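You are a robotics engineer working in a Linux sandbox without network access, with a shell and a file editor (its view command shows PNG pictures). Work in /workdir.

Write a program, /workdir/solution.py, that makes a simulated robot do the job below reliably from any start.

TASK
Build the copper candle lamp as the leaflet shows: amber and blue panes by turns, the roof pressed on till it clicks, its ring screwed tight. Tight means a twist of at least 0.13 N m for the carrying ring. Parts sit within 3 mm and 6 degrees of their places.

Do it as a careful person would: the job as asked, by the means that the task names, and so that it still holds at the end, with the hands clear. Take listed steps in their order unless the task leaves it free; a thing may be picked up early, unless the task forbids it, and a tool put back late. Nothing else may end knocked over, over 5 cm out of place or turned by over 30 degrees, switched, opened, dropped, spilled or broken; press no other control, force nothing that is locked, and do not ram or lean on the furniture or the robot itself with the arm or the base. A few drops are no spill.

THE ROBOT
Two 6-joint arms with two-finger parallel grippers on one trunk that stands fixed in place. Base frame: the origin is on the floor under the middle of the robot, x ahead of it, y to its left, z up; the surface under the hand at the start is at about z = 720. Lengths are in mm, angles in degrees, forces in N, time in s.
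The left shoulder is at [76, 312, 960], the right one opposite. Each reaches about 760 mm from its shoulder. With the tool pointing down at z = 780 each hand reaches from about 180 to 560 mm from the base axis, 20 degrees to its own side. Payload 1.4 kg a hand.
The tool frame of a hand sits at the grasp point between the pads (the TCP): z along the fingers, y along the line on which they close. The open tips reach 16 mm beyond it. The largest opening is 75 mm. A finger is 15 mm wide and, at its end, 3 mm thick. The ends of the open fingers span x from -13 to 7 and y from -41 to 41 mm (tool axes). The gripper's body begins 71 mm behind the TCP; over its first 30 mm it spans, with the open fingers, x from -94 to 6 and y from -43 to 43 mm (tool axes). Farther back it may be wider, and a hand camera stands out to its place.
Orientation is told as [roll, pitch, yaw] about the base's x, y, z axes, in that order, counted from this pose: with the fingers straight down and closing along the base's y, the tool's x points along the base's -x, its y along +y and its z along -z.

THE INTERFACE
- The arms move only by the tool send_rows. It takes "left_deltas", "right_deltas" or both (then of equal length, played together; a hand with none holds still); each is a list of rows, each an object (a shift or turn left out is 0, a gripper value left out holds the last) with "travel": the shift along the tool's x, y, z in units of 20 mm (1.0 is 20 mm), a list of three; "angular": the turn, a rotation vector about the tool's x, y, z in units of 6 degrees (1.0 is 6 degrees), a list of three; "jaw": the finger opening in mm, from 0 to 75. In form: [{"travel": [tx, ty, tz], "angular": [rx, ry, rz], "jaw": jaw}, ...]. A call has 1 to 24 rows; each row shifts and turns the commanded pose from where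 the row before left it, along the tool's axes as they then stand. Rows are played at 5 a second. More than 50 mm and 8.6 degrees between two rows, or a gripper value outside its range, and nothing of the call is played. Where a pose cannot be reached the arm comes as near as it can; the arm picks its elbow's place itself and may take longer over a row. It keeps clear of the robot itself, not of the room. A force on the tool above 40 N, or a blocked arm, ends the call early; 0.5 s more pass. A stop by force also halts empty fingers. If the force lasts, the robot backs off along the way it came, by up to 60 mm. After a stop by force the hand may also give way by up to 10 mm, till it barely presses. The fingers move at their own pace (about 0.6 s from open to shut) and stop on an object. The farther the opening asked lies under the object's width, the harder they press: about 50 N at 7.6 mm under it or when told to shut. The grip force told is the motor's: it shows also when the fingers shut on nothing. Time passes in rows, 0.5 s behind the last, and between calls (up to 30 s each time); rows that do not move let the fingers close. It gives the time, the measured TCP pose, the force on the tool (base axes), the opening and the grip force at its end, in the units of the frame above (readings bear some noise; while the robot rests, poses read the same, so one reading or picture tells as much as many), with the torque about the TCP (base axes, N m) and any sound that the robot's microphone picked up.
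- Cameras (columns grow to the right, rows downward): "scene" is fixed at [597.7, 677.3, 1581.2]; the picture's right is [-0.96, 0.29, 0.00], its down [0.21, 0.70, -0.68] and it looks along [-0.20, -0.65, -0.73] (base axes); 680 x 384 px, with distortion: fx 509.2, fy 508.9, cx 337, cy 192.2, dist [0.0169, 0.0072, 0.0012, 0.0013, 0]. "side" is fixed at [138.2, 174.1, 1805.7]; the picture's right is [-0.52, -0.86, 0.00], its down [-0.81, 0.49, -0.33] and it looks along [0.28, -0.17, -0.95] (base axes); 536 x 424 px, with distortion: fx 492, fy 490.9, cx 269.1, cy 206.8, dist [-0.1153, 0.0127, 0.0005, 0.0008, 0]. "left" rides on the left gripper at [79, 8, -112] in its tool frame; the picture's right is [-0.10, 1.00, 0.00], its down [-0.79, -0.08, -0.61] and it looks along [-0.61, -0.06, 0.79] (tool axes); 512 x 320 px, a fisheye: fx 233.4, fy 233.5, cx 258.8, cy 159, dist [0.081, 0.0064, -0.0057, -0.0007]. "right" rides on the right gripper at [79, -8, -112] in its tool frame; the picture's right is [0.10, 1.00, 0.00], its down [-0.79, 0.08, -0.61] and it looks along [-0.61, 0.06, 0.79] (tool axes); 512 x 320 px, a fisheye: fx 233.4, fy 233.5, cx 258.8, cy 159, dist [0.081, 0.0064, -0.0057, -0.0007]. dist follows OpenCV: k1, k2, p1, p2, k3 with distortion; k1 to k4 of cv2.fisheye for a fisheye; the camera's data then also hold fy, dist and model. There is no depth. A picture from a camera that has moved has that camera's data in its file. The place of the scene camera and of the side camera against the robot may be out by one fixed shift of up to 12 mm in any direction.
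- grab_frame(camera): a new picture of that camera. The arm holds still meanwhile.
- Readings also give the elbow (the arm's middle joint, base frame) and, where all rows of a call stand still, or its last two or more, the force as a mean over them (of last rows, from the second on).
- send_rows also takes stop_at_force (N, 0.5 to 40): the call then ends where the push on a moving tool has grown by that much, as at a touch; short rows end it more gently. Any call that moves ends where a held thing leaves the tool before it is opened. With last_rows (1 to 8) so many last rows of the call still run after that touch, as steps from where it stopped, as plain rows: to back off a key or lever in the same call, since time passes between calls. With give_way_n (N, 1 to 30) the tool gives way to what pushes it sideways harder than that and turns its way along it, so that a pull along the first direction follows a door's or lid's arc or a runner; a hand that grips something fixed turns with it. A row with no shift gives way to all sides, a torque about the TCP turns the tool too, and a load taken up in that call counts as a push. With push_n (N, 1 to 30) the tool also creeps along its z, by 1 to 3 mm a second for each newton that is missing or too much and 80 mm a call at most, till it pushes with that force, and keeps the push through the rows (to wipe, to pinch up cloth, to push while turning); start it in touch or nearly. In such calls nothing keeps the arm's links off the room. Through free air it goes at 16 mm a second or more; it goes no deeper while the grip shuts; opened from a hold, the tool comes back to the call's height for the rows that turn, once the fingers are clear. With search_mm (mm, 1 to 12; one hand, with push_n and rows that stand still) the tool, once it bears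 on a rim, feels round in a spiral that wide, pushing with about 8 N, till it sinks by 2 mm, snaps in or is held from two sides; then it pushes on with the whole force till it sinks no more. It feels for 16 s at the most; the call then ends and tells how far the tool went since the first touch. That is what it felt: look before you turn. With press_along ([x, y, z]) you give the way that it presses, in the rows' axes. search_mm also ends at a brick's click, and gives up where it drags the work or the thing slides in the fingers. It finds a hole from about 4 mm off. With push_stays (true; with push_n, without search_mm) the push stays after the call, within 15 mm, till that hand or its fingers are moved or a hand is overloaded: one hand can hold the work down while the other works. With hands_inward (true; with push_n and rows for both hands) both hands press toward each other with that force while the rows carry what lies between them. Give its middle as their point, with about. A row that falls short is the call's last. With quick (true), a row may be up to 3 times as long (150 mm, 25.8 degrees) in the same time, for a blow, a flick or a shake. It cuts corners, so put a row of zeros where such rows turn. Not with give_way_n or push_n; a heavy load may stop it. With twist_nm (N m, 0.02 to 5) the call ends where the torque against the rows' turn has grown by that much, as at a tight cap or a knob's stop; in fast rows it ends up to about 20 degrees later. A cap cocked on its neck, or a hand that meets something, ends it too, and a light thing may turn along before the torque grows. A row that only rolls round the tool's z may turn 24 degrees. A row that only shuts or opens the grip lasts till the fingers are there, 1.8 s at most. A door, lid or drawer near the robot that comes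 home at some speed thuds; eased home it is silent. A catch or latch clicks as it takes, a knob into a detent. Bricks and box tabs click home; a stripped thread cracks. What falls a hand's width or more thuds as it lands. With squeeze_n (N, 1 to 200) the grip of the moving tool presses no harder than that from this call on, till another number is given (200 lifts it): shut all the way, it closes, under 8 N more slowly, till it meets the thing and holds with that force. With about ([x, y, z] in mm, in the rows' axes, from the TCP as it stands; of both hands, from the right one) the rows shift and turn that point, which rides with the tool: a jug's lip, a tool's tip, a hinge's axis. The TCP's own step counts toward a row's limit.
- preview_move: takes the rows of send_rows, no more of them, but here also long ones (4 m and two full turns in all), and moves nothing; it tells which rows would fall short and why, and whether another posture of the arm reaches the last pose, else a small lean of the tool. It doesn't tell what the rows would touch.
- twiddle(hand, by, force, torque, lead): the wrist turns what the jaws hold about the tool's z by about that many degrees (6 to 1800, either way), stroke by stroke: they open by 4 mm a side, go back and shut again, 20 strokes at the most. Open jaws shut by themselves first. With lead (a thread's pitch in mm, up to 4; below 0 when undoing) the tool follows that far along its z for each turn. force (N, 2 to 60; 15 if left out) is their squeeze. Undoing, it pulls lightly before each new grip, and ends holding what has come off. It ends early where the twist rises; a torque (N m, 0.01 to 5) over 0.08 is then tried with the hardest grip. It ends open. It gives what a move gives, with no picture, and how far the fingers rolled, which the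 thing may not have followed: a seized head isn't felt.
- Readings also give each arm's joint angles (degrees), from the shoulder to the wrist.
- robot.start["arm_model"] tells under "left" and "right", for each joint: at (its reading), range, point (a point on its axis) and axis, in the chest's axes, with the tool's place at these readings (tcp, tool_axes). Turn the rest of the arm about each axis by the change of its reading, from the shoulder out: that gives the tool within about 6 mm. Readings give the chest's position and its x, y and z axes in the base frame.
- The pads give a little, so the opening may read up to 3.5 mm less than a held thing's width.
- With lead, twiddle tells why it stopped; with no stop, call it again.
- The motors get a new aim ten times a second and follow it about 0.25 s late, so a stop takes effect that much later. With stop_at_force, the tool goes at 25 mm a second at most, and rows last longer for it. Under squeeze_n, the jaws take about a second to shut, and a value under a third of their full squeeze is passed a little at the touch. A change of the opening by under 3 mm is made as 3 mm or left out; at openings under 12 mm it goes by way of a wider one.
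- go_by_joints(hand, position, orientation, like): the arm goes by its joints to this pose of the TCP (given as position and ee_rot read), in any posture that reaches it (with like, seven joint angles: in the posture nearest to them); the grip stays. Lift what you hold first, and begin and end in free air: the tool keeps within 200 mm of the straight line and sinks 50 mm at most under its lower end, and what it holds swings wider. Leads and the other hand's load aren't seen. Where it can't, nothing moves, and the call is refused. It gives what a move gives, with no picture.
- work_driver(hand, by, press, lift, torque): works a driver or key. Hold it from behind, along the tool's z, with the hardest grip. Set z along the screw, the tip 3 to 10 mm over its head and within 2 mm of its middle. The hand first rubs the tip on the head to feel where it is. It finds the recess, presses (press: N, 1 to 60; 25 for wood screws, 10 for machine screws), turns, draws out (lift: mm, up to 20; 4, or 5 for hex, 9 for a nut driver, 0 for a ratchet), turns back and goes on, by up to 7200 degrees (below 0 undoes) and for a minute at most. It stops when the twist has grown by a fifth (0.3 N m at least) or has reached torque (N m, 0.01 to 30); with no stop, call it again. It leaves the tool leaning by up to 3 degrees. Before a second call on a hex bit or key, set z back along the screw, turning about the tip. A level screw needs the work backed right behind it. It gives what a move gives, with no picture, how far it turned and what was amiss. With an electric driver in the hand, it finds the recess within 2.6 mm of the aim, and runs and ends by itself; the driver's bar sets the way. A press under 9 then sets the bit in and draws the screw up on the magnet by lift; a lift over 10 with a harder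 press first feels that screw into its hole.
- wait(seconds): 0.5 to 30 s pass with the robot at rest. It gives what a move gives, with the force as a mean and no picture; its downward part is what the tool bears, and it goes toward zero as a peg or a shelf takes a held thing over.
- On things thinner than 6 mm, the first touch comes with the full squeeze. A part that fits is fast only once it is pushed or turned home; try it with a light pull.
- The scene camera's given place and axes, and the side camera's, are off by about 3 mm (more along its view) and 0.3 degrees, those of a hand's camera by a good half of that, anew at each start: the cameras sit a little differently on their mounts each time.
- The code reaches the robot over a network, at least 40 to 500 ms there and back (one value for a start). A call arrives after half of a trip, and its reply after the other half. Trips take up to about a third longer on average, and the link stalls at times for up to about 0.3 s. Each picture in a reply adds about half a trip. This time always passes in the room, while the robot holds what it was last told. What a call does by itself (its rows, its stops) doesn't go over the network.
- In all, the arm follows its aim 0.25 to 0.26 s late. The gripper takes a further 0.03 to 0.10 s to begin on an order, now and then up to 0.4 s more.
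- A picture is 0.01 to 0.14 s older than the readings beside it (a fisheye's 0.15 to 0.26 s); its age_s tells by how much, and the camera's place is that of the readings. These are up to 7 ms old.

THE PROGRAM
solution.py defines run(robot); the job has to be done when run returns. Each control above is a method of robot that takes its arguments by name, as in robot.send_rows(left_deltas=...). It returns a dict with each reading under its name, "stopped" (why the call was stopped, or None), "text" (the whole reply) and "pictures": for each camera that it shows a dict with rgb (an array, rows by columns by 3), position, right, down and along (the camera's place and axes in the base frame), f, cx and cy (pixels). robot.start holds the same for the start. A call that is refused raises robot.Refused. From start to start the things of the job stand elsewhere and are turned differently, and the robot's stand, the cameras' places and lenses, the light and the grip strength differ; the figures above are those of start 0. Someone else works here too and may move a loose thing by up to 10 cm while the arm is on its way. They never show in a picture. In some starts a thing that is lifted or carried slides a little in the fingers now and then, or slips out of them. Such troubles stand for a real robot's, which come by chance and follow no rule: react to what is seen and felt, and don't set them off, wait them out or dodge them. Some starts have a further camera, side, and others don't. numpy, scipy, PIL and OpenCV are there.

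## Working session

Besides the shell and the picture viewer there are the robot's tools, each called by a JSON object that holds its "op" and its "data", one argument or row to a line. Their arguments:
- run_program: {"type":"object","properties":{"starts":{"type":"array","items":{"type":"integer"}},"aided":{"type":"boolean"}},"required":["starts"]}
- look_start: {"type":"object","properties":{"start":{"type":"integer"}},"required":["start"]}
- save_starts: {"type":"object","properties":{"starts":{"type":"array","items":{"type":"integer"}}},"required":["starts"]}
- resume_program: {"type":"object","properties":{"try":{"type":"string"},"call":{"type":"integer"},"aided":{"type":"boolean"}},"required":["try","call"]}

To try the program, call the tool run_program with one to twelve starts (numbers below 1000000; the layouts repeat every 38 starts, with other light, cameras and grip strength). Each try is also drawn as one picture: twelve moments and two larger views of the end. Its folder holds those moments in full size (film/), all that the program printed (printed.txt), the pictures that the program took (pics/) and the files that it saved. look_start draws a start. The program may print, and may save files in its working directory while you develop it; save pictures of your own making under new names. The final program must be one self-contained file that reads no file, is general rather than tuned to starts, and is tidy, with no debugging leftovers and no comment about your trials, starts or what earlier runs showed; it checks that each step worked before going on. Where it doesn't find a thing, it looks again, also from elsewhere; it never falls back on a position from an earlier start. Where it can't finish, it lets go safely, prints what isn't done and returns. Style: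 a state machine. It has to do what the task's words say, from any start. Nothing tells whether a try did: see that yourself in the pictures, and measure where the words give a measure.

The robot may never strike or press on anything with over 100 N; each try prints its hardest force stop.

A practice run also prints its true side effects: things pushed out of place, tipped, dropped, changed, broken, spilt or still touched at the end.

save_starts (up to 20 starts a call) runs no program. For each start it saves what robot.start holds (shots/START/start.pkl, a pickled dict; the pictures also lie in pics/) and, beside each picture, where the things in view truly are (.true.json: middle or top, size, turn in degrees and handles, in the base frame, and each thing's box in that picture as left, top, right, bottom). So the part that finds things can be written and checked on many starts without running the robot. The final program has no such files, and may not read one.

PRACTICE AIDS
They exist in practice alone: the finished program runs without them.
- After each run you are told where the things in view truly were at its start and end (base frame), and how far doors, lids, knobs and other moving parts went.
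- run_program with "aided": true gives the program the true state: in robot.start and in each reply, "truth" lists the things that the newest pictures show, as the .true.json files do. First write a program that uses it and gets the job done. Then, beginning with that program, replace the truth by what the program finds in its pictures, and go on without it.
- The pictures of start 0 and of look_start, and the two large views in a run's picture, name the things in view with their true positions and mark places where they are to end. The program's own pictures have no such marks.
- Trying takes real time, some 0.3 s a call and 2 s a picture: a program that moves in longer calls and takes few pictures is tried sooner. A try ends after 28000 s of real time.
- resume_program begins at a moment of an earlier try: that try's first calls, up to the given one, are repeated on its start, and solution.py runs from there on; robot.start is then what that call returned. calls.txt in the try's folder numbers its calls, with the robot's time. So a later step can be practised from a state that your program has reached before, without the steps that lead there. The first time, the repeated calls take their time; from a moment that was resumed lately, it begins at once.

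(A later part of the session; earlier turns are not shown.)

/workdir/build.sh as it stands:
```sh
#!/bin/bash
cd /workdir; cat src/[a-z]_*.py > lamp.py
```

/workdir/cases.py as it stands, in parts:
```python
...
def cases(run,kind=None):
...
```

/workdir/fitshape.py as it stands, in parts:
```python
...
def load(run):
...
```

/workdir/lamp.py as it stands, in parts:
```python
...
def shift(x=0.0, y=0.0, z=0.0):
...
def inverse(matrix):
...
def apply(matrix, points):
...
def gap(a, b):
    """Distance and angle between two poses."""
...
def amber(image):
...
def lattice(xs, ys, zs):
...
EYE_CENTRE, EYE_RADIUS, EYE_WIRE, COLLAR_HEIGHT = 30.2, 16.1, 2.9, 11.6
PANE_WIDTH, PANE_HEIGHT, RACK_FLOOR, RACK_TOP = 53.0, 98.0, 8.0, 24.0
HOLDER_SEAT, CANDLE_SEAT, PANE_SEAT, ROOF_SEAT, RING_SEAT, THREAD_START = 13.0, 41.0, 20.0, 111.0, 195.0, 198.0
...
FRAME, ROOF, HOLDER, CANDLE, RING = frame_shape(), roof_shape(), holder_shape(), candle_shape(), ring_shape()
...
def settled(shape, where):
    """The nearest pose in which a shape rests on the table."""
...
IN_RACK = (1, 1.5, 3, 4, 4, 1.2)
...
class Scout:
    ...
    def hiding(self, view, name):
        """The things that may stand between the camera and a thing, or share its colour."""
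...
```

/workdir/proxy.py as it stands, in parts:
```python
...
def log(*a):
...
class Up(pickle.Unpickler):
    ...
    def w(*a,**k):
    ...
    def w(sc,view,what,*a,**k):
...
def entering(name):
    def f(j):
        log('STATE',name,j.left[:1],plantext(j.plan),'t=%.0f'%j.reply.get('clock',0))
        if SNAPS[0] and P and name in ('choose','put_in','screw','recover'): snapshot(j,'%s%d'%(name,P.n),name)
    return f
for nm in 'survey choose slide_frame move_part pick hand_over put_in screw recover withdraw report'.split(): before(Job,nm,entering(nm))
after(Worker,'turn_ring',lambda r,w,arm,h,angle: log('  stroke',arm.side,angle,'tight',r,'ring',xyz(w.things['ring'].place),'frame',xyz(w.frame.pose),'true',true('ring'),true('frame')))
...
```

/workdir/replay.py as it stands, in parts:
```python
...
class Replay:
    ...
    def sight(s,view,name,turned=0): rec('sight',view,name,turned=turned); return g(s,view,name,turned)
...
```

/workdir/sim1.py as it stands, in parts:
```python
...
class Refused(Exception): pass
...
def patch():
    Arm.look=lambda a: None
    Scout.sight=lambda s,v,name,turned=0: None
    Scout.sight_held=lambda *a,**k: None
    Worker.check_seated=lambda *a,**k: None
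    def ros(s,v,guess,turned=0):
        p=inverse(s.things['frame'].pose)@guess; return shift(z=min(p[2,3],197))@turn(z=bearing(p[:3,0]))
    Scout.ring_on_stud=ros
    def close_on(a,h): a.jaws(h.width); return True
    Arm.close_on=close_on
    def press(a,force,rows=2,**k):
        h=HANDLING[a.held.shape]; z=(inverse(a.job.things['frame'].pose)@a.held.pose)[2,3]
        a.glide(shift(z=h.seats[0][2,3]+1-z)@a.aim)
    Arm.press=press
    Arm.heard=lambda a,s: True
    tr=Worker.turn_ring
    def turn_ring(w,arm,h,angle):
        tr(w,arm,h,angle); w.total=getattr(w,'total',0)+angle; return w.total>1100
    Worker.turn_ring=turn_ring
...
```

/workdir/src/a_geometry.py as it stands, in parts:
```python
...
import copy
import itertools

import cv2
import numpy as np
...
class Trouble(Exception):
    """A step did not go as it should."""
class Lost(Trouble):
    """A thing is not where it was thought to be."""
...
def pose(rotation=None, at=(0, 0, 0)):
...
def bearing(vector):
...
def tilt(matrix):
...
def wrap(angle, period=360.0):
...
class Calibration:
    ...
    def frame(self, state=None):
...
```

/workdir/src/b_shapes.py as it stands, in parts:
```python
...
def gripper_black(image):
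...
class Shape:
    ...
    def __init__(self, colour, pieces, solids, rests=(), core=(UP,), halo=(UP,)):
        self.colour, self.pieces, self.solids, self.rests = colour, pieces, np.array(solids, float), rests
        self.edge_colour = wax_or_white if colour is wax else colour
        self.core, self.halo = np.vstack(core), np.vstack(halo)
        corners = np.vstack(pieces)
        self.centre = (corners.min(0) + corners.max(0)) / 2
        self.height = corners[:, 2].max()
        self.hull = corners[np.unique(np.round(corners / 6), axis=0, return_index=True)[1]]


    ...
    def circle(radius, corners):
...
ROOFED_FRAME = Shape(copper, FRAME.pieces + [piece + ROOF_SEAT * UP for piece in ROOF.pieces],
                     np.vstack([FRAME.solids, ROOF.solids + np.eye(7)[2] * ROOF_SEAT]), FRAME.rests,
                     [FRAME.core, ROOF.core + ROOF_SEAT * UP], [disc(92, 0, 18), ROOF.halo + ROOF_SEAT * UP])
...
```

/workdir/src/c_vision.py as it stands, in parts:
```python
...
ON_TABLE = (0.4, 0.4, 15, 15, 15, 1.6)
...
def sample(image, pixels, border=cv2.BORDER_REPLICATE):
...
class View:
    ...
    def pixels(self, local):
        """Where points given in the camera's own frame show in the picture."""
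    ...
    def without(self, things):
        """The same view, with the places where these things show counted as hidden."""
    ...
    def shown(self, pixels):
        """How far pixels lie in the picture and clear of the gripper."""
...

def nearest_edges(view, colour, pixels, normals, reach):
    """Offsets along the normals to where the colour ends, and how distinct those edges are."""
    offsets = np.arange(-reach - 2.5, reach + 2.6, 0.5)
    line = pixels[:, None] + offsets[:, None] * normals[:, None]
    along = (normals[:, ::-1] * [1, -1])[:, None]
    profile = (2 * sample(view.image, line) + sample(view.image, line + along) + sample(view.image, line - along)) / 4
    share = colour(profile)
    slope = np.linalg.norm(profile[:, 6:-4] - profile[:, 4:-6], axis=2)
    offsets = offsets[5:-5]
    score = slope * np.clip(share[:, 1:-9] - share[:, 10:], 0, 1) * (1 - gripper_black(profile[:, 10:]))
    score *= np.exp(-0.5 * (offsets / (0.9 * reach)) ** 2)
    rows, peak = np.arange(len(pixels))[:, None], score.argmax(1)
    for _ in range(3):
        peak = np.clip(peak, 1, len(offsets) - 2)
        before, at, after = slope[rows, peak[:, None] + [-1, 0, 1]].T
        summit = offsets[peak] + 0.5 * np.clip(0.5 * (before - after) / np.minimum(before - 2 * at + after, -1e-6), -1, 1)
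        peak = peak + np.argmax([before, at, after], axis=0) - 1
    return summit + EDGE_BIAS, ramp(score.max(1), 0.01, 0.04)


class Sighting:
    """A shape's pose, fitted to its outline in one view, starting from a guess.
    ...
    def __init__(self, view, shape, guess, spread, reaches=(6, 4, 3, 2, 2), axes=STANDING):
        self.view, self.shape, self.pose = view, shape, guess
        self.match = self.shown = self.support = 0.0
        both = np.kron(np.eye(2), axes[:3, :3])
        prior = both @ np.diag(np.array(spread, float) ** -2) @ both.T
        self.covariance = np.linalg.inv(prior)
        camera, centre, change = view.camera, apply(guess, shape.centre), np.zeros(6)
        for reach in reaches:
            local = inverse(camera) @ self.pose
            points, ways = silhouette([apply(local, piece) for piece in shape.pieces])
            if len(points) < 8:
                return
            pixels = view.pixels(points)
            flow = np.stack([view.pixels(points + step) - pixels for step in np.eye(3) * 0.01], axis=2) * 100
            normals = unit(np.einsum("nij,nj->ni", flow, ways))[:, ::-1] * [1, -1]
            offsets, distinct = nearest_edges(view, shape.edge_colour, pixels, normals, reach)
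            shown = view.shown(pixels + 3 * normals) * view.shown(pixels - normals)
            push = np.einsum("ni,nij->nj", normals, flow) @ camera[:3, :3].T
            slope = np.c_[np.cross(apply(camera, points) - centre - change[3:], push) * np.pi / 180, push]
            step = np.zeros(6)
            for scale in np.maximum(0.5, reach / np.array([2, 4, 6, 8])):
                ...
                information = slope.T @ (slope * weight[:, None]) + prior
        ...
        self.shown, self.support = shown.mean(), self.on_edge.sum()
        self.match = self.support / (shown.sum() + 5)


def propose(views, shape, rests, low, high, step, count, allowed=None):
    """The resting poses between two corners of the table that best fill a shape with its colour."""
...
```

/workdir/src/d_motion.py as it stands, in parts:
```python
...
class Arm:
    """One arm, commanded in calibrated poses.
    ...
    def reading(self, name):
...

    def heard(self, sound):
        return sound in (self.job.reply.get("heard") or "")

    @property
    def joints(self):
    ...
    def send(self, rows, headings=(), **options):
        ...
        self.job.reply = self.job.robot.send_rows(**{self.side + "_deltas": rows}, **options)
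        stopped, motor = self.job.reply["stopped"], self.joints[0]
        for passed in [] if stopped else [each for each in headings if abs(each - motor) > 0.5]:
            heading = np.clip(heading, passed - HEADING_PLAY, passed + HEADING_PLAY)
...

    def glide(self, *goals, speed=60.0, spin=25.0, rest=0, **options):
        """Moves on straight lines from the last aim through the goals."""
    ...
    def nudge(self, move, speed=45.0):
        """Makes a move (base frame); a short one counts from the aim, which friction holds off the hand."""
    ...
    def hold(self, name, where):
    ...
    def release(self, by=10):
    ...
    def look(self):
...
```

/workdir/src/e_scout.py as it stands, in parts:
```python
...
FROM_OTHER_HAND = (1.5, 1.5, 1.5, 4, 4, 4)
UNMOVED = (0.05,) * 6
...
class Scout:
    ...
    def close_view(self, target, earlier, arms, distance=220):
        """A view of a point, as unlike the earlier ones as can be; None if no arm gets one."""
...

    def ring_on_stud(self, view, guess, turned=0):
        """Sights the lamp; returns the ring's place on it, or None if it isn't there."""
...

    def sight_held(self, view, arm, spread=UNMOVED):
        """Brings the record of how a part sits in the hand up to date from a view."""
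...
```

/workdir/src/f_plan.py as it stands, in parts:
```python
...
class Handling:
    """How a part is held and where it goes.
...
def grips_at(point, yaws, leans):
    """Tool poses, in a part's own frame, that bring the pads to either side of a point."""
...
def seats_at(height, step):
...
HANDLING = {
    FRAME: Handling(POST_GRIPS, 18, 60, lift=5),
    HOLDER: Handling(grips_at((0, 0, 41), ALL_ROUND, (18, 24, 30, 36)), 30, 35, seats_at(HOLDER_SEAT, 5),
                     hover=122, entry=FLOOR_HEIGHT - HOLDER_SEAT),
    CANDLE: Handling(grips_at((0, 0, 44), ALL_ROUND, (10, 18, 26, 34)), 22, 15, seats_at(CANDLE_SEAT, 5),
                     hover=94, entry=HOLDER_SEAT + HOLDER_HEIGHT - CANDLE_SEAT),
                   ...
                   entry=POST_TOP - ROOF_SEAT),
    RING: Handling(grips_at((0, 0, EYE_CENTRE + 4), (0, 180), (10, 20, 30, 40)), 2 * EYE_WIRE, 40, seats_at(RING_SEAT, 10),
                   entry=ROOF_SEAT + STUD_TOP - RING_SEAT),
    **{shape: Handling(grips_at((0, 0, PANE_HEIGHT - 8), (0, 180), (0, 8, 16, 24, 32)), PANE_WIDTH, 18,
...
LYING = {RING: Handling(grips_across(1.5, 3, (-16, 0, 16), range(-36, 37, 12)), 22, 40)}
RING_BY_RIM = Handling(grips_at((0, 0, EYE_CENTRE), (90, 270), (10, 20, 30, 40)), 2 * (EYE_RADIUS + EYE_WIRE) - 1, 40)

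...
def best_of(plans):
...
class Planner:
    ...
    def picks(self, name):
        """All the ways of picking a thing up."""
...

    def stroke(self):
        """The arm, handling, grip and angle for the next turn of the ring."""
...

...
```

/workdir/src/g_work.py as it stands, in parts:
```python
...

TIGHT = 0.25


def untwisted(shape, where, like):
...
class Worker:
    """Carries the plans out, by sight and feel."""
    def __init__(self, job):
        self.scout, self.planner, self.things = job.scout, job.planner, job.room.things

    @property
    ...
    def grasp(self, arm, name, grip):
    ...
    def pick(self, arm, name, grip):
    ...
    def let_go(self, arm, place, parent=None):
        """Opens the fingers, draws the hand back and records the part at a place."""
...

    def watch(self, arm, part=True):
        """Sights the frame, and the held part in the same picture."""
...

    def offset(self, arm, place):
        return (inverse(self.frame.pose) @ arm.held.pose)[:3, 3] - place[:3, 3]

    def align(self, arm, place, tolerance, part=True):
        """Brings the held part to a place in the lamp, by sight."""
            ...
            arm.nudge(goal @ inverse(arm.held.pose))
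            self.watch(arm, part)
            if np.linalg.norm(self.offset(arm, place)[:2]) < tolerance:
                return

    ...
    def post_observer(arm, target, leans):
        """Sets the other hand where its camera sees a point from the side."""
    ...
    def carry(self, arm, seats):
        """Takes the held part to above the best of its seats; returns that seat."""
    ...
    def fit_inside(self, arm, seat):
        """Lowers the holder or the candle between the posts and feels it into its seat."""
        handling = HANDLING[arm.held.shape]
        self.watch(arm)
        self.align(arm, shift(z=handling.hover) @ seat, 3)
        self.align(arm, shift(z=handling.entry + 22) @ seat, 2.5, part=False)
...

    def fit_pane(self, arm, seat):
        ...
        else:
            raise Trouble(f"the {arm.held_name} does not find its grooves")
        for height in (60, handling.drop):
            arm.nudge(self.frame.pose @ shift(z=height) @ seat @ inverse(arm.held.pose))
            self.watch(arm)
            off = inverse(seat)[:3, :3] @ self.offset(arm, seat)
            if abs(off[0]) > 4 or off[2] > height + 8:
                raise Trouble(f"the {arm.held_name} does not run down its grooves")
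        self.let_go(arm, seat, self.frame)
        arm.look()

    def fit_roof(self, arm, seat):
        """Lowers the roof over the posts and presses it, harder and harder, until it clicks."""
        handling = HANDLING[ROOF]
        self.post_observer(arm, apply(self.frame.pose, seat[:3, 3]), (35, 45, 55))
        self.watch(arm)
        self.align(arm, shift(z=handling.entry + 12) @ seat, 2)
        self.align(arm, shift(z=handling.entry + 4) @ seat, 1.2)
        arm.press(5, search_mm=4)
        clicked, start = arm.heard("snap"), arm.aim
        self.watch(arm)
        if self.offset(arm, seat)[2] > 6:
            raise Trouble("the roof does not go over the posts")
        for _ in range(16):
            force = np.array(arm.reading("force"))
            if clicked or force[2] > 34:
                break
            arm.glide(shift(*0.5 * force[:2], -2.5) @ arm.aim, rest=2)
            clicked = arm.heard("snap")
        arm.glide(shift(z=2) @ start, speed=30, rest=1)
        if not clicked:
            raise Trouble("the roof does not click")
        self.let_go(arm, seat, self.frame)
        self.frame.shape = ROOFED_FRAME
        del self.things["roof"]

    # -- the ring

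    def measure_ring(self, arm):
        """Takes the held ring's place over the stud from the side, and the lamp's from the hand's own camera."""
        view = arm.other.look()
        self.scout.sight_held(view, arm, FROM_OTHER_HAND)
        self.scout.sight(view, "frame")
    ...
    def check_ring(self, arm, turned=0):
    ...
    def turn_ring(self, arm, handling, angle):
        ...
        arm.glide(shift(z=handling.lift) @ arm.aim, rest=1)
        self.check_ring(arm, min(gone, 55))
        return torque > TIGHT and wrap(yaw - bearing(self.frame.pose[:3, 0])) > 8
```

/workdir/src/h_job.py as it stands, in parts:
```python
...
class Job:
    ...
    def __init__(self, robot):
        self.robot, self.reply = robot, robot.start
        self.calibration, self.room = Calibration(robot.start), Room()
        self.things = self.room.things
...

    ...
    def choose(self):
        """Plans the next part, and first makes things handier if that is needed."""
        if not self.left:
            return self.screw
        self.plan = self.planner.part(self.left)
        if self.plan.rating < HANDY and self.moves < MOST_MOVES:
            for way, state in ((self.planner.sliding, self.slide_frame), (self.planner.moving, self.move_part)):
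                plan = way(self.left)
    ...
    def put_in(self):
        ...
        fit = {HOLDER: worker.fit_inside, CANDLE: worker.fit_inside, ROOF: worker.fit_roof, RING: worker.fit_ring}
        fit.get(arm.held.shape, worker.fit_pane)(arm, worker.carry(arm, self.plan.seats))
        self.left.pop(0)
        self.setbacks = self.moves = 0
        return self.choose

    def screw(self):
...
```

View /workdir/tmp/m.png

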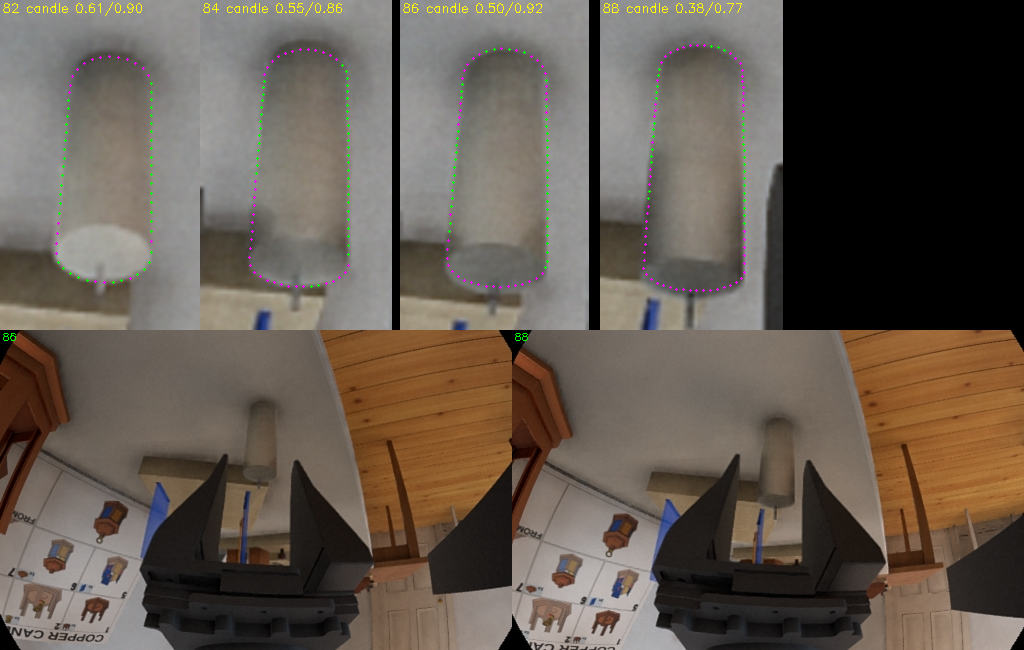

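```bash
cd /workdir && python - <<'E'
s=open('src/c_vision.py').read()
s=s.replace('''def nearest_edges(view, colour, pixels, normals, reach):
    """Offsets along the normals to where the colour ends, and how distinct those edges are."""''','''def nearest_edges(view, shape, pixels, normals, reach):
    """Offsets along the normals to where the shape's colour ends, and how distinct those edges are."""''')
s=s.replace("    share = colour(profile)\n","    share = shape.edge_colour(profile)\n")
s=s.replace("score = slope * np.clip(share[:, 1:-9] - share[:, 10:], 0, 1) * (1 - gripper_black(profile[:, 10:]))",
 "score = slope * np.clip(share[:, 1:-9] - share[:, 10:], shape.any_edge, 1) * (1 - gripper_black(profile[:, 10:]))")
s=s.replace("nearest_edges(view, shape.edge_colour, pixels, normals, reach)","nearest_edges(view, shape, pixels, normals, reach)")
s=s.replace("        self.match = self.support / (shown.sum() + 5)\n","""        self.match = self.support / (shown.sum() + 5)
        inside = shape.colour(sample(view.image, (pixels - 3 * normals)[:, None]))[:, 0]
        self.filled = (shown * (inside > 0.25)).sum() / (shown.sum() + 1)
""")
s=s.replace("self.match = self.shown = self.support = 0.0","self.match = self.shown = self.support = self.filled = 0.0")
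open('src/c_vision.py','w').write(s)
s=open('src/b_shapes.py').read()
s=s.replace("        self.edge_colour = wax_or_white if colour is wax else colour\n","        self.edge_colour, self.any_edge = (wax_or_white, 0.4) if colour is wax else (colour, 0)\n")
open('src/b_shapes.py','w').write(s)
E
./build.sh; cat > t30.py <<'E'
from cases import *
import sys
rng=np.random.default_rng(0); R=[]
for run in sys.argv[2:]:
  for j,v,c in cases(run,'sight'):
    name=c['name']; th=j.things[name]; 
    if c['turned']: continue
    vv=v.without(j.scout.hiding(v,name))
    guess,spread=(th.pose,IN_RACK) if th.parent else (settled(th.shape,th.pose),ON_TABLE)
    s=Sighting(vv,th.shape,guess,spread,(9,6,4,3,2,2)); kind=('roofed' if th.shape is ROOFED_FRAME else name.split()[0])
    R.append((kind,1,s.match,s.filled,s.support,s.shown,run,c['n']))
    for d in (15,30,60):
        a=rng.uniform(0,6.28); b=Sighting(vv,th.shape,shift(d*np.cos(a),d*np.sin(a))@guess,spread,(9,6,4,3,2,2))
        if np.linalg.norm(apply(b.pose,th.shape.centre)-apply(s.pose,th.shape.centre))>5: R.append((kind,0,b.match,b.filled,b.support,b.shown,run,c['n']))
pickle.dump(R,open(sys.argv[1],'wb'))
E
cat > t31.py <<'E'
import pickle,numpy as np,cv2
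R=pickle.load(open('tmp/r1.pkl','rb'))+pickle.load(open('tmp/r2.pkl','rb'))
K=sorted({r[0] for r in R}); M=np.full((2*260,4*260,3),255,np.uint8)
for i,k in enumerate(K):
    x0,y0=i%4*260,i//4*260; cv2.rectangle(M,(x0+5,y0+5),(x0+255,y0+255),(0,0,0)); cv2.putText(M,k,(x0+150,y0+245),0,.5,(0,0,0))
    cv2.line(M,(x0+5+112,y0+5),(x0+5+112,y0+255),(200,200,200)); cv2.line(M,(x0+5,y0+255-200),(x0+255,y0+255-200),(200,200,200))
    for r in sorted(R,key=lambda r:r[1]):
        if r[0]==k: cv2.circle(M,(int(x0+5+250*r[2]),int(y0+255-250*r[3])),2,(0,150,0) if r[1] else (0,0,255),-1 if r[4]>=14 else 1)
cv2.imwrite('tmp/m.png',M)
E
python t30.py tmp/r1.pkl 030_start1 030_start8 & python t30.py tmp/r2.pkl 030_start3 030_start14; wait; python t31.py
```

```text
(no output)
```

View /workdir/tmp/m.png

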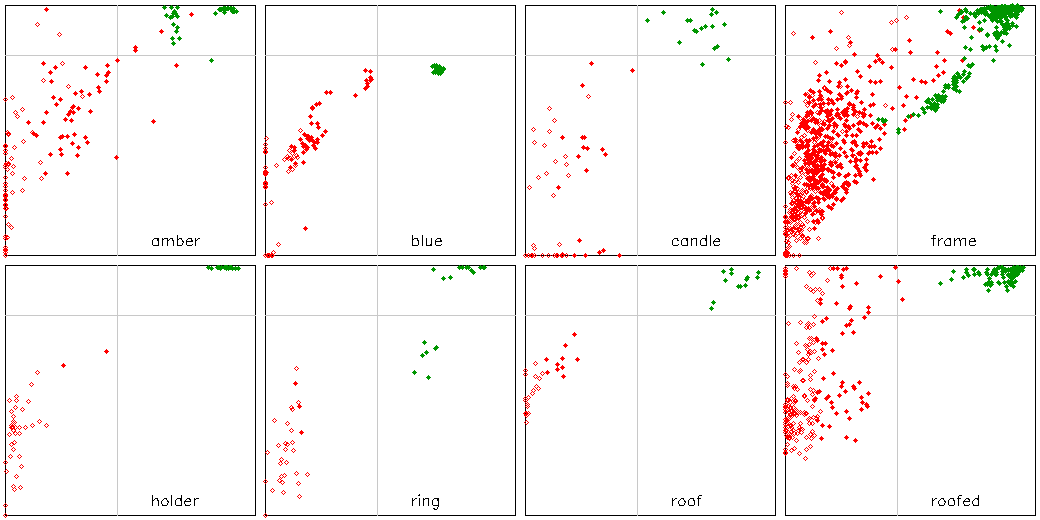

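```bash
cd /workdir && python - <<'E'
s=open('src/c_vision.py').read()
s=s.replace("""        inside = shape.colour(sample(view.image, (pixels - 3 * normals)[:, None]))[:, 0]
        self.filled = (shown * (inside > 0.25)).sum() / (shown.sum() + 1)
""","")
s=s.replace("self.match = self.shown = self.support = self.filled = 0.0","self.match = self.shown = self.support = 0.0")
open('src/c_vision.py','w').write(s)
E
./build.sh; cat > t32.py <<'E'
from cases import *
for run in ('030_start1','030_start3','030_start8','030_start14'):
  for j,v,c in cases(run,'seated'):
    name=c['name']; old=j.things['frame'].pose
    try: m=j.scout.sight(v,'frame').match
    except Lost: m=-1
    heights=np.arange(-10,40,0.5); T=inverse(v.camera)@j.things[name].pose
    px=v.pixels(apply(T,lattice((0,),np.linspace(-18,18,19),PANE_HEIGHT+heights))).reshape(19,-1,2)
    prof=np.log(sample(v.image,px)+0.05); sh=sample(v.unhidden,px,cv2.BORDER_CONSTANT)
    step=np.median((prof[:,:-6]-prof[:,6:]),axis=0)*np.median(sh,axis=0)[6:,None]; h=heights[3:-3]
    tint=(step[:,1]-step[:,2])*(1 if 'amber' in name else -1)
    near=abs(h)<3
    print(run,c['n'],name,'m%.2f moved %.1f'%(m,gap(old,j.things['frame'].pose)[0]),'tint %.2f at %.1f'%(tint[near].max(),h[near][tint[near].argmax()]),step[near][tint[near].argmax()],'| far %.2f at %.1f'%(tint[h>5].max(),h[h>5][tint[h>5].argmax()]))
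E
python t32.py
```

```text
030_start1 132 amber pane 1 m0.79 moved 0.9 tint 0.48 at 0.0 [-0.13 -0.16 -0.64] | far 0.06 at 5.5
030_start1 172 amber pane 2 m0.80 moved 1.1 tint 0.59 at 2.5 [ 0.31  0.08 -0.51] | far 0.09 at 5.5
030_start1 199 amber pane 3 m0.79 moved 1.3 tint 0.74 at 1.0 [ 0.33  0.42 -0.32] | far 0.05 at 29.0
030_start1 226 blue pane 1 m0.49 moved 1.3 tint 0.53 at 1.5 [-0.46 -0.19  0.33] | far 0.01 at 8.5
030_start3 181 amber pane 1 m0.70 moved 1.3 tint 0.36 at 2.0 [ 0.11 -0.06 -0.42] | far 0.05 at 5.5
030_start3 206 amber pane 2 m0.76 moved 1.4 tint 0.51 at -0.5 [ 0.07  0.09 -0.42] | far 0.71 at 5.5
030_start3 231 amber pane 3 m0.73 moved 1.1 tint 0.41 at 2.0 [ 0.28  0.31 -0.1 ] | far 0.35 at 5.5
030_start3 260 blue pane 1 m0.46 moved 1.2 tint 0.35 at 2.0 [-0.46 -0.3   0.05] | far 0.10 at 5.5
030_start3 283 blue pane 2 m0.81 moved 1.1 tint 0.59 at 2.5 [-0.17  0.19  0.78] | far 0.42 at 5.5
030_start3 314 blue pane 3 m0.50 moved 1.4 tint 0.32 at 1.5 [-0.48 -0.34 -0.01] | far 0.05 at 5.5
030_start8 185 amber pane 1 m0.92 moved 1.4 tint 0.42 at 2.0 [ 0.12  0.01 -0.42] | far 0.13 at 5.5
030_start8 208 amber pane 2 m0.77 moved 1.3 tint 0.38 at 1.0 [ 0.08 -0.08 -0.46] | far 0.02 at 5.5
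030_start8 237 amber pane 3 m0.67 moved 1.0 tint 0.51 at 1.5 [ 0.16 -0.03 -0.55] | far 0.07 at 5.5
030_start8 264 blue pane 1 m0.49 moved 1.1 tint 0.50 at 1.0 [-0.55 -0.38  0.12] | far 0.02 at 5.5
030_start8 289 blue pane 2 m0.48 moved 1.5 tint 0.37 at 1.5 [-0.56 -0.41 -0.05] | far 0.01 at 29.0
030_start8 316 blue pane 3 m0.66 moved 1.0 tint 0.65 at 2.5 [-0.29  0.03  0.68] | far 0.40 at 5.5
030_start14 150 amber pane 1 m0.77 moved 0.6 tint 0.30 at 1.0 [-0.03 -0.19 -0.49] | far 0.01 at 34.5
030_start14 177 amber pane 2 m0.78 moved 1.7 tint 0.52 at 1.0 [ 0.13  0.1  -0.42] | far 0.30 at 5.5
030_start14 210 amber pane 3 m0.69 moved 1.0 tint 0.36 at 1.0 [ 0.04 -0.14 -0.5 ] | far 0.03 at 36.5
030_start14 237 blue pane 1 m0.46 moved 1.4 tint 0.41 at 2.0 [-0.48 -0.28  0.13] | far 0.05 at 5.5
030_start14 260 blue pane 2 m0.79 moved 1.6 tint 0.53 at 2.5 [-0.29  0.07  0.61] | far 0.57 at 5.5
030_start14 304 blue pane 3 m0.65 moved 1.7 tint 0.54 at 2.5 [-0.33  0.07  0.61] | far 0.37 at 5.5
```

```bash
cd /workdir && python - <<'E'
s=open('src/g_work.py').read()
a=s.index("    def watch(self"); b=s.index("    def offset(")
s=s[:a]+'''    def watch(self, arm, part=True, frame=True):
        """Sights the held part and the frame in one picture; the roof hides the frame from its own hand."""
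        observed = arm.held.shape is ROOF
        view = (arm.other if observed else arm).look()
        if part:
            self.scout.sight_held(view, arm, FROM_OTHER_HAND if observed else UNMOVED)
        if frame:
            self.scout.sight(view, "frame")

'''+s[b:]
s=s.replace("def align(self, arm, place, tolerance, part=True):","def align(self, arm, place, tolerance, **watched):").replace("            self.watch(arm, part)\n","            self.watch(arm, **watched)\n")
a=s.index("        for height in (60, handling.drop):"); b=s.index("    # -- the ring")
s=s[:a]+'''        for height in (60, handling.drop):
            arm.nudge(self.frame.pose @ shift(z=height) @ seat @ inverse(arm.held.pose))
            if self.offset(arm, seat)[2] > height + 10:
                raise Trouble(f"the {name} does not run down its grooves")
        self.let_go(arm, seat, self.frame)
        self.scout.check_seated(arm, name)

    def fit_roof(self, arm, seat):
        """Lowers the roof until its skirt goes over the posts."""
        handling = HANDLING[ROOF]
        self.post_observer(arm, apply(self.frame.pose, seat[:3, 3]), (35, 45, 55))
        self.watch(arm)
        for _ in range(4):
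            self.align(arm, shift(z=handling.entry + 14) @ seat, 2)
            self.align(arm, shift(z=handling.entry + 4) @ seat, 1.2, frame=False)
            arm.press(5, search_mm=4)
            self.watch(arm, frame=False)
            if self.offset(arm, seat)[2] < 5:
                break
        else:
            raise Trouble("the roof does not go over the posts")
        self.let_go(arm, seat, self.frame)
        self.frame.shape = ROOFED_FRAME
        del self.things["roof"]

    def press_roof(self, arm, grip):
        """Presses on the knob, harder and harder, until the roof clicks; else takes the roof off again."""
        self.grasp(arm, "frame", grip)
        start = arm.aim
        for _ in range(20):
            force = np.array(arm.reading("force"))
            if CLICK in self.sounds or force[2] > 34:
                break
            arm.glide(shift(*0.5 * force[:2], -2.5) @ arm.aim, rest=2)
        arm.glide(start, speed=30, rest=1)
        if CLICK not in self.sounds:
            self.frame.shape = FRAME
            arm.hold("roof", self.frame.pose @ shift(z=ROOF_SEAT))
            raise Trouble("the roof does not click")
        arm.release(20)
        arm.glide(shift(z=40) @ arm.aim, rest=1)
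        self.scout.sight(arm.look(), "frame")

'''+s[b:]
s=s.replace('''        handling = HANDLING[arm.held.shape]
        self.watch(arm)
        for _ in range(8):''','''        name, handling = arm.held_name, HANDLING[arm.held.shape]
        self.watch(arm)
        for _ in range(8):''').replace('raise Trouble(f"the {arm.held_name} does not find its grooves")','raise Trouble(f"the {name} does not find its grooves")')
s=s.replace("TIGHT = 0.25\n",'TIGHT = 0.25\nCLICK = "snap"\n')
s=s.replace("        self.scout, self.planner, self.things = job.scout, job.planner, job.room.things\n","        self.scout, self.planner, self.things, self.sounds = job.scout, job.planner, job.room.things, job.sounds\n")
s=s.replace("self.check_ring(arm, min(gone, 55))","self.check_ring(arm, min(gone, 44))")
s=s.replace("return torque > TIGHT and wrap(yaw - bearing(self.frame.pose[:3, 0])) > 8","taken_along = 8 < (yaw - bearing(self.frame.pose[:3, 0])) % 60 < 52\n        return torque > TIGHT and taken_along and ring.place[2, 3] < THREAD_START - 1")
open('src/g_work.py','w').write(s)

s=open('src/d_motion.py').read()
s=s.replace('''    def heard(self, sound):
        return sound in (self.job.reply.get("heard") or "")

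''','')
s=s.replace('''        stopped, motor = self.job.reply["stopped"], self.joints[0]
''','''        self.job.sounds.update(re.findall("[a-z]+", self.job.reply.get("heard") or ""))
        stopped, motor = self.job.reply["stopped"], self.joints[0]
''')
open('src/d_motion.py','w').write(s)
s=open('src/a_geometry.py').read()
s=s.replace("import itertools\n","import itertools\nimport re\n")
open('src/a_geometry.py','w').write(s)

s=open('src/e_scout.py').read()
s=s.replace('''    def ring_on_stud(self''','''    def check_seated(self, arm, name):
        """Looks for a pane's top edge where it stands once the pane is home, if need be from other sides."""
        pane, views = self.things[name], [arm.look()]
        heights = np.arange(-4.5, 7.6, 0.5)
        points = lattice((0,), np.linspace(-18, 18, 19), PANE_HEIGHT + heights)
        while views[-1] and len(views) < 4:
            view = views[-1]
            pixels = view.pixels(apply(inverse(view.camera) @ pane.pose, points)).reshape(19, -1, 2)
            tint = pane.shape.colour(np.log(sample(view.image, pixels) + 0.05) / 3) * 1.8
            if np.median(tint[:, :-6] - tint[:, 6:], axis=0).max() > 0.15:
                return
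            views.append(self.close_view(pane.centre, views, [arm], 190))
            if views[-1]:
                self.sight(views[-1], "frame")
        raise Lost(name)

    def ring_on_stud(self''')
open('src/e_scout.py','w').write(s)

s=open('src/f_plan.py').read()
s=s.replace('''    RING: Handling(grips_at((0, 0, EYE_CENTRE + 4), (0, 180), (10, 20, 30, 40)), 2 * EYE_WIRE, 40, seats_at(RING_SEAT, 10),
                   entry=''','''    ROOFED_FRAME: Handling(grips_at((0, 0, ROOF_SEAT + 75), range(0, 360, 10), (10, 17, 24)), 28, 60, lift=40),
    RING: Handling(grips_at((0, 0, EYE_CENTRE + 4), (0, 180), (10, 20, 30, 40)), 2 * EYE_WIRE, 40, seats_at(RING_SEAT, 10),
                   lift=42, entry=''')
s=s.replace("2 * (EYE_RADIUS + EYE_WIRE) - 1, 40)","2 * (EYE_RADIUS + EYE_WIRE) - 1, 40, lift=46)")
s=s.replace('''    def stroke(self):''','''    def pressing(self):
        """The plan for pressing on the roof's knob: the wrist gives the least where the hand leans the least."""
        plan = best_of(pick._replace(rating=pick.rating * pick.grip[2, 2] ** 16) for pick in self.picks("frame"))
        if plan.arm is None:
            raise Trouble("no hand can press the roof on")
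        return plan._replace(seats=HANDLING[ROOF].seats)

    def stroke(self):''')
open('src/f_plan.py','w').write(s)

s=open('src/h_job.py').read()
s=s.replace("        self.robot, self.reply = robot, robot.start\n","        self.robot, self.reply, self.sounds = robot, robot.start, set()\n")
s=s.replace('''        if not self.left:
            return self.screw
''','''        if not self.left:
            return self.screw
        if self.left[0] == "roof" and self.things["frame"].shape is ROOFED_FRAME:
            return self.press_roof
''')
s=s.replace('''        fit.get(arm.held.shape, worker.fit_pane)(arm, worker.carry(arm, self.plan.seats))
        self.left.pop(0)
        self.setbacks = self.moves = 0
        return self.choose
''','''        self.sounds.clear()
        fit.get(arm.held.shape, worker.fit_pane)(arm, worker.carry(arm, self.plan.seats))
        return self.press_roof if self.left[0] == "roof" else self.next_part

    def press_roof(self):
        self.plan = self.planner.pressing()
        self.worker.press_roof(self.plan.arm, self.plan.grip)
        return self.next_part

    def next_part(self):
        self.left.pop(0)
        self.setbacks = self.moves = 0
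        return self.choose
''')
open('src/h_job.py','w').write(s)
s=open('proxy.py').read()
s=s.replace("put_in screw recover","put_in press_roof screw recover").replace("('choose','put_in','screw','recover')","('choose','put_in','press_roof','screw','recover')")
open('proxy.py','w').write(s)
s=open('sim1.py').read()
s=s.replace("Worker.check_seated=","Scout.check_seated=").replace("    Arm.heard=lambda a,s: True\n","    pr=Worker.press_roof\n    def press_roof(w,arm,grip): w.sounds.add(CLICK); L.print('press%s%.0f'%(arm.side[0].upper(),180-tilt(grip))); pr(w,arm,grip)\n    Worker.press_roof=press_roof\n")
open('sim1.py','w').write(s)
E
./build.sh; python - <<'E'
from dbg import *
im=np.array([[[0.9,0.8,0.4]]],np.float32); print(amber(np.log(im)/3)*1.8, np.log(.8/.4))
E
(timeout 570 python sim1.py $(seq 0 2 37) > tmp/s1a.txt 2>&1 & timeout 570 python sim1.py $(seq 1 2 37) > tmp/s1b.txt 2>&1; wait); cat tmp/s1a.txt tmp/s1b.txt | sort -n | sed -E 's/ [ab][123][LR][0-9.]+//g; s/!The lamp is built.//' | cut -c1-200
```

```text
[[0.69]] 0.6931471805599453
0  hrR0.49 ceL1.00 SLIDE:feR0.46 rfR1.00 !pressL10 MOVE:rgR0.19 rgR0.67*  strokes 12 rows 1850 29s
1  hrR0.49 ceL1.00 rfR1.00 !pressR17 rgR0.45*  strokes 12 rows 1713 14s
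2  hrL0.49 ceL1.00 SLIDE:feR0.47 rfR0.98 !pressL10 rgR0.46*  strokes 12 rows 1811 17s
3  hrR0.48 ceR0.99 SLIDE:feR0.48 rfR0.99 !pressL10 rgR0.63*  strokes 12 rows 1754 17s
4  hrL0.49 ceL0.99 rfR1.00 !pressR10 rgR0.61*  strokes 12 rows 1707 14s
5  hrR0.49 ceR0.99 SLIDE:feR0.47 rfR0.99 !pressL10 rgR0.66*  strokes 12 rows 1817 19s
6  hrL0.49 ceL0.92 rfR1.00 !pressL10 rgR0.32*  strokes 12 rows 1720 16s
7  SLIDE:feR0.30 hrR0.30 ceR0.96 SLIDE:feR0.43 rfR1.00 !pressL10 rgR0.53*  strokes 12 rows 1798 16s
8  hrL0.33 ceL0.86 SLIDE:feR0.43 rfR1.00 !pressL10 rgR0.11*  strokes 12 rows 1777 39s
9  hrR0.44 ceL1.00 SLIDE:feR0.48 rfR0.95 !pressL10 rgR0.09*  strokes 12 rows 1855 42s
10  hrR0.49 ceL1.00 rfR0.99 !pressR10 rgR0.63*  strokes 12 rows 1742 16s
11  hrR0.46 ceR0.99 SLIDE:feR0.39 rfR1.00 !pressR17 rgR0.54*  strokes 12 rows 1784 16s
12  hrL0.37 ceR0.72 rfR1.00 !pressL10 MOVE:rgR0.19 rgR0.65*  strokes 12 rows 1743 28s
13  hrR0.42 ceL1.00 rfR1.00 !pressR10 rgR0.67*  strokes 12 rows 1787 17s
14  MOVE:hrR0.44 hrR0.49 ceR0.99 SLIDE:feL0.48 rfR0.99 !pressL10 rgR0.66*  strokes 12 rows 1876 22s
15  hrL0.49 ceL0.99 SLIDE:feR0.43 rfR1.00 !pressL10 rgR0.54*  strokes 12 rows 1785 17s
16  hrR0.49 ceR1.00 rfR1.00 !pressL10 rgR0.15*  strokes 12 rows 1795 25s
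17  !Setback: no hand can put the holder in !Setback: no hand can put the holder in !Setback: no hand can put the holder in !Setback: no hand can put the holder in !Setback: no hand can put the holder
18  hrL0.49 ceL1.00 SLIDE:feR0.48 rfR0.99 !pressL10 rgR0.51*  strokes 12 rows 1783 16s
19  SLIDE:feL0.49 hrL0.49 ceL1.00 rfR1.00 !pressL10 rgR0.67*  strokes 12 rows 1816 16s
20  hrL0.40 ceL0.84 SLIDE:feR0.48 rfR1.00 !pressL10 MOVE:rgR0.11 rgR0.67*  strokes 12 rows 1902 37s
21  hrR0.45 ceR0.99 SLIDE:feR0.47 rfR1.00 !pressL10 rgR0.60*  strokes 12 rows 1765 17s
22  hrR0.49 ceR1.00 SLIDE:feL0.48 rfR1.00 !pressL10 rgR0.66*  strokes 12 rows 1758 19s
23  hrR0.49 ceR1.00 SLIDE:feL0.48 rfR0.99 !pressL10 rgR0.66*  strokes 12 rows 1800 19s
24  hrR0.49 ceL1.00 SLIDE:feR0.45 rfR1.00 !pressL10 rgR0.65* !Setback: the left arm can't reach along its line  strokes 13 rows 1871 19s
25  MOVE:hrR0.49 hrR0.49 ceL0.97 SLIDE:feL0.48 rfR0.99 !pressL10 rgR0.63*  strokes 12 rows 1871 23s
26  hrL0.49 ceL0.99 SLIDE:feR0.48 rfR1.00 !pressL10 rgR0.63*  strokes 12 rows 1769 18s
27  hrL0.49 ceL1.00 rfR0.91 !pressL17 MOVE:rgR0.10 rgR0.66*  strokes 12 rows 1793 32s
28  hrR0.48 ceL1.00 rfR0.72 !pressR17 rgR0.44*  strokes 12 rows 1758 15s
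29  hrR0.49 ceL1.00 SLIDE:feL0.46 rfR0.99 !pressL10 rgR0.60*  strokes 12 rows 1756 19s
30  hrL0.30 ceL0.83 SLIDE:feL0.48 rfR0.95 !pressL10 rgR0.67*  strokes 12 rows 1761 19s
31  hrR0.49 ceR0.38 SLIDE:feR0.40 rfR1.00 !pressL17 rgR0.79  strokes 12 rows 1693 14s
32  hrR0.49 ceL0.99 SLIDE:feR0.42 rfR0.99 !pressL17 rgR0.10*  strokes 12 rows 1862 21s
33  hrR0.49 ceL1.00 SLIDE:feR0.48 rfR1.00 !pressL10 rgR0.61*  strokes 12 rows 1824 19s
34  SLIDE:feL0.31 hrL0.31 ceL1.00 rfR0.92 !pressL17 rgR0.47*  strokes 12 rows 1732 15s
35  hrR0.49 ceR1.00 SLIDE:feL0.48 rfR1.00 !pressL10 rgR0.62*  strokes 12 rows 1789 19s
36  hrL0.49 ceR1.00 rfR0.99 !pressR10 rgR0.66*  strokes 12 rows 1776 16s
37  hrL0.49 ceL0.99 SLIDE:feL0.49 rfR1.00 !pressL10 rgR0.60*  strokes 12 rows 1742 18s
```

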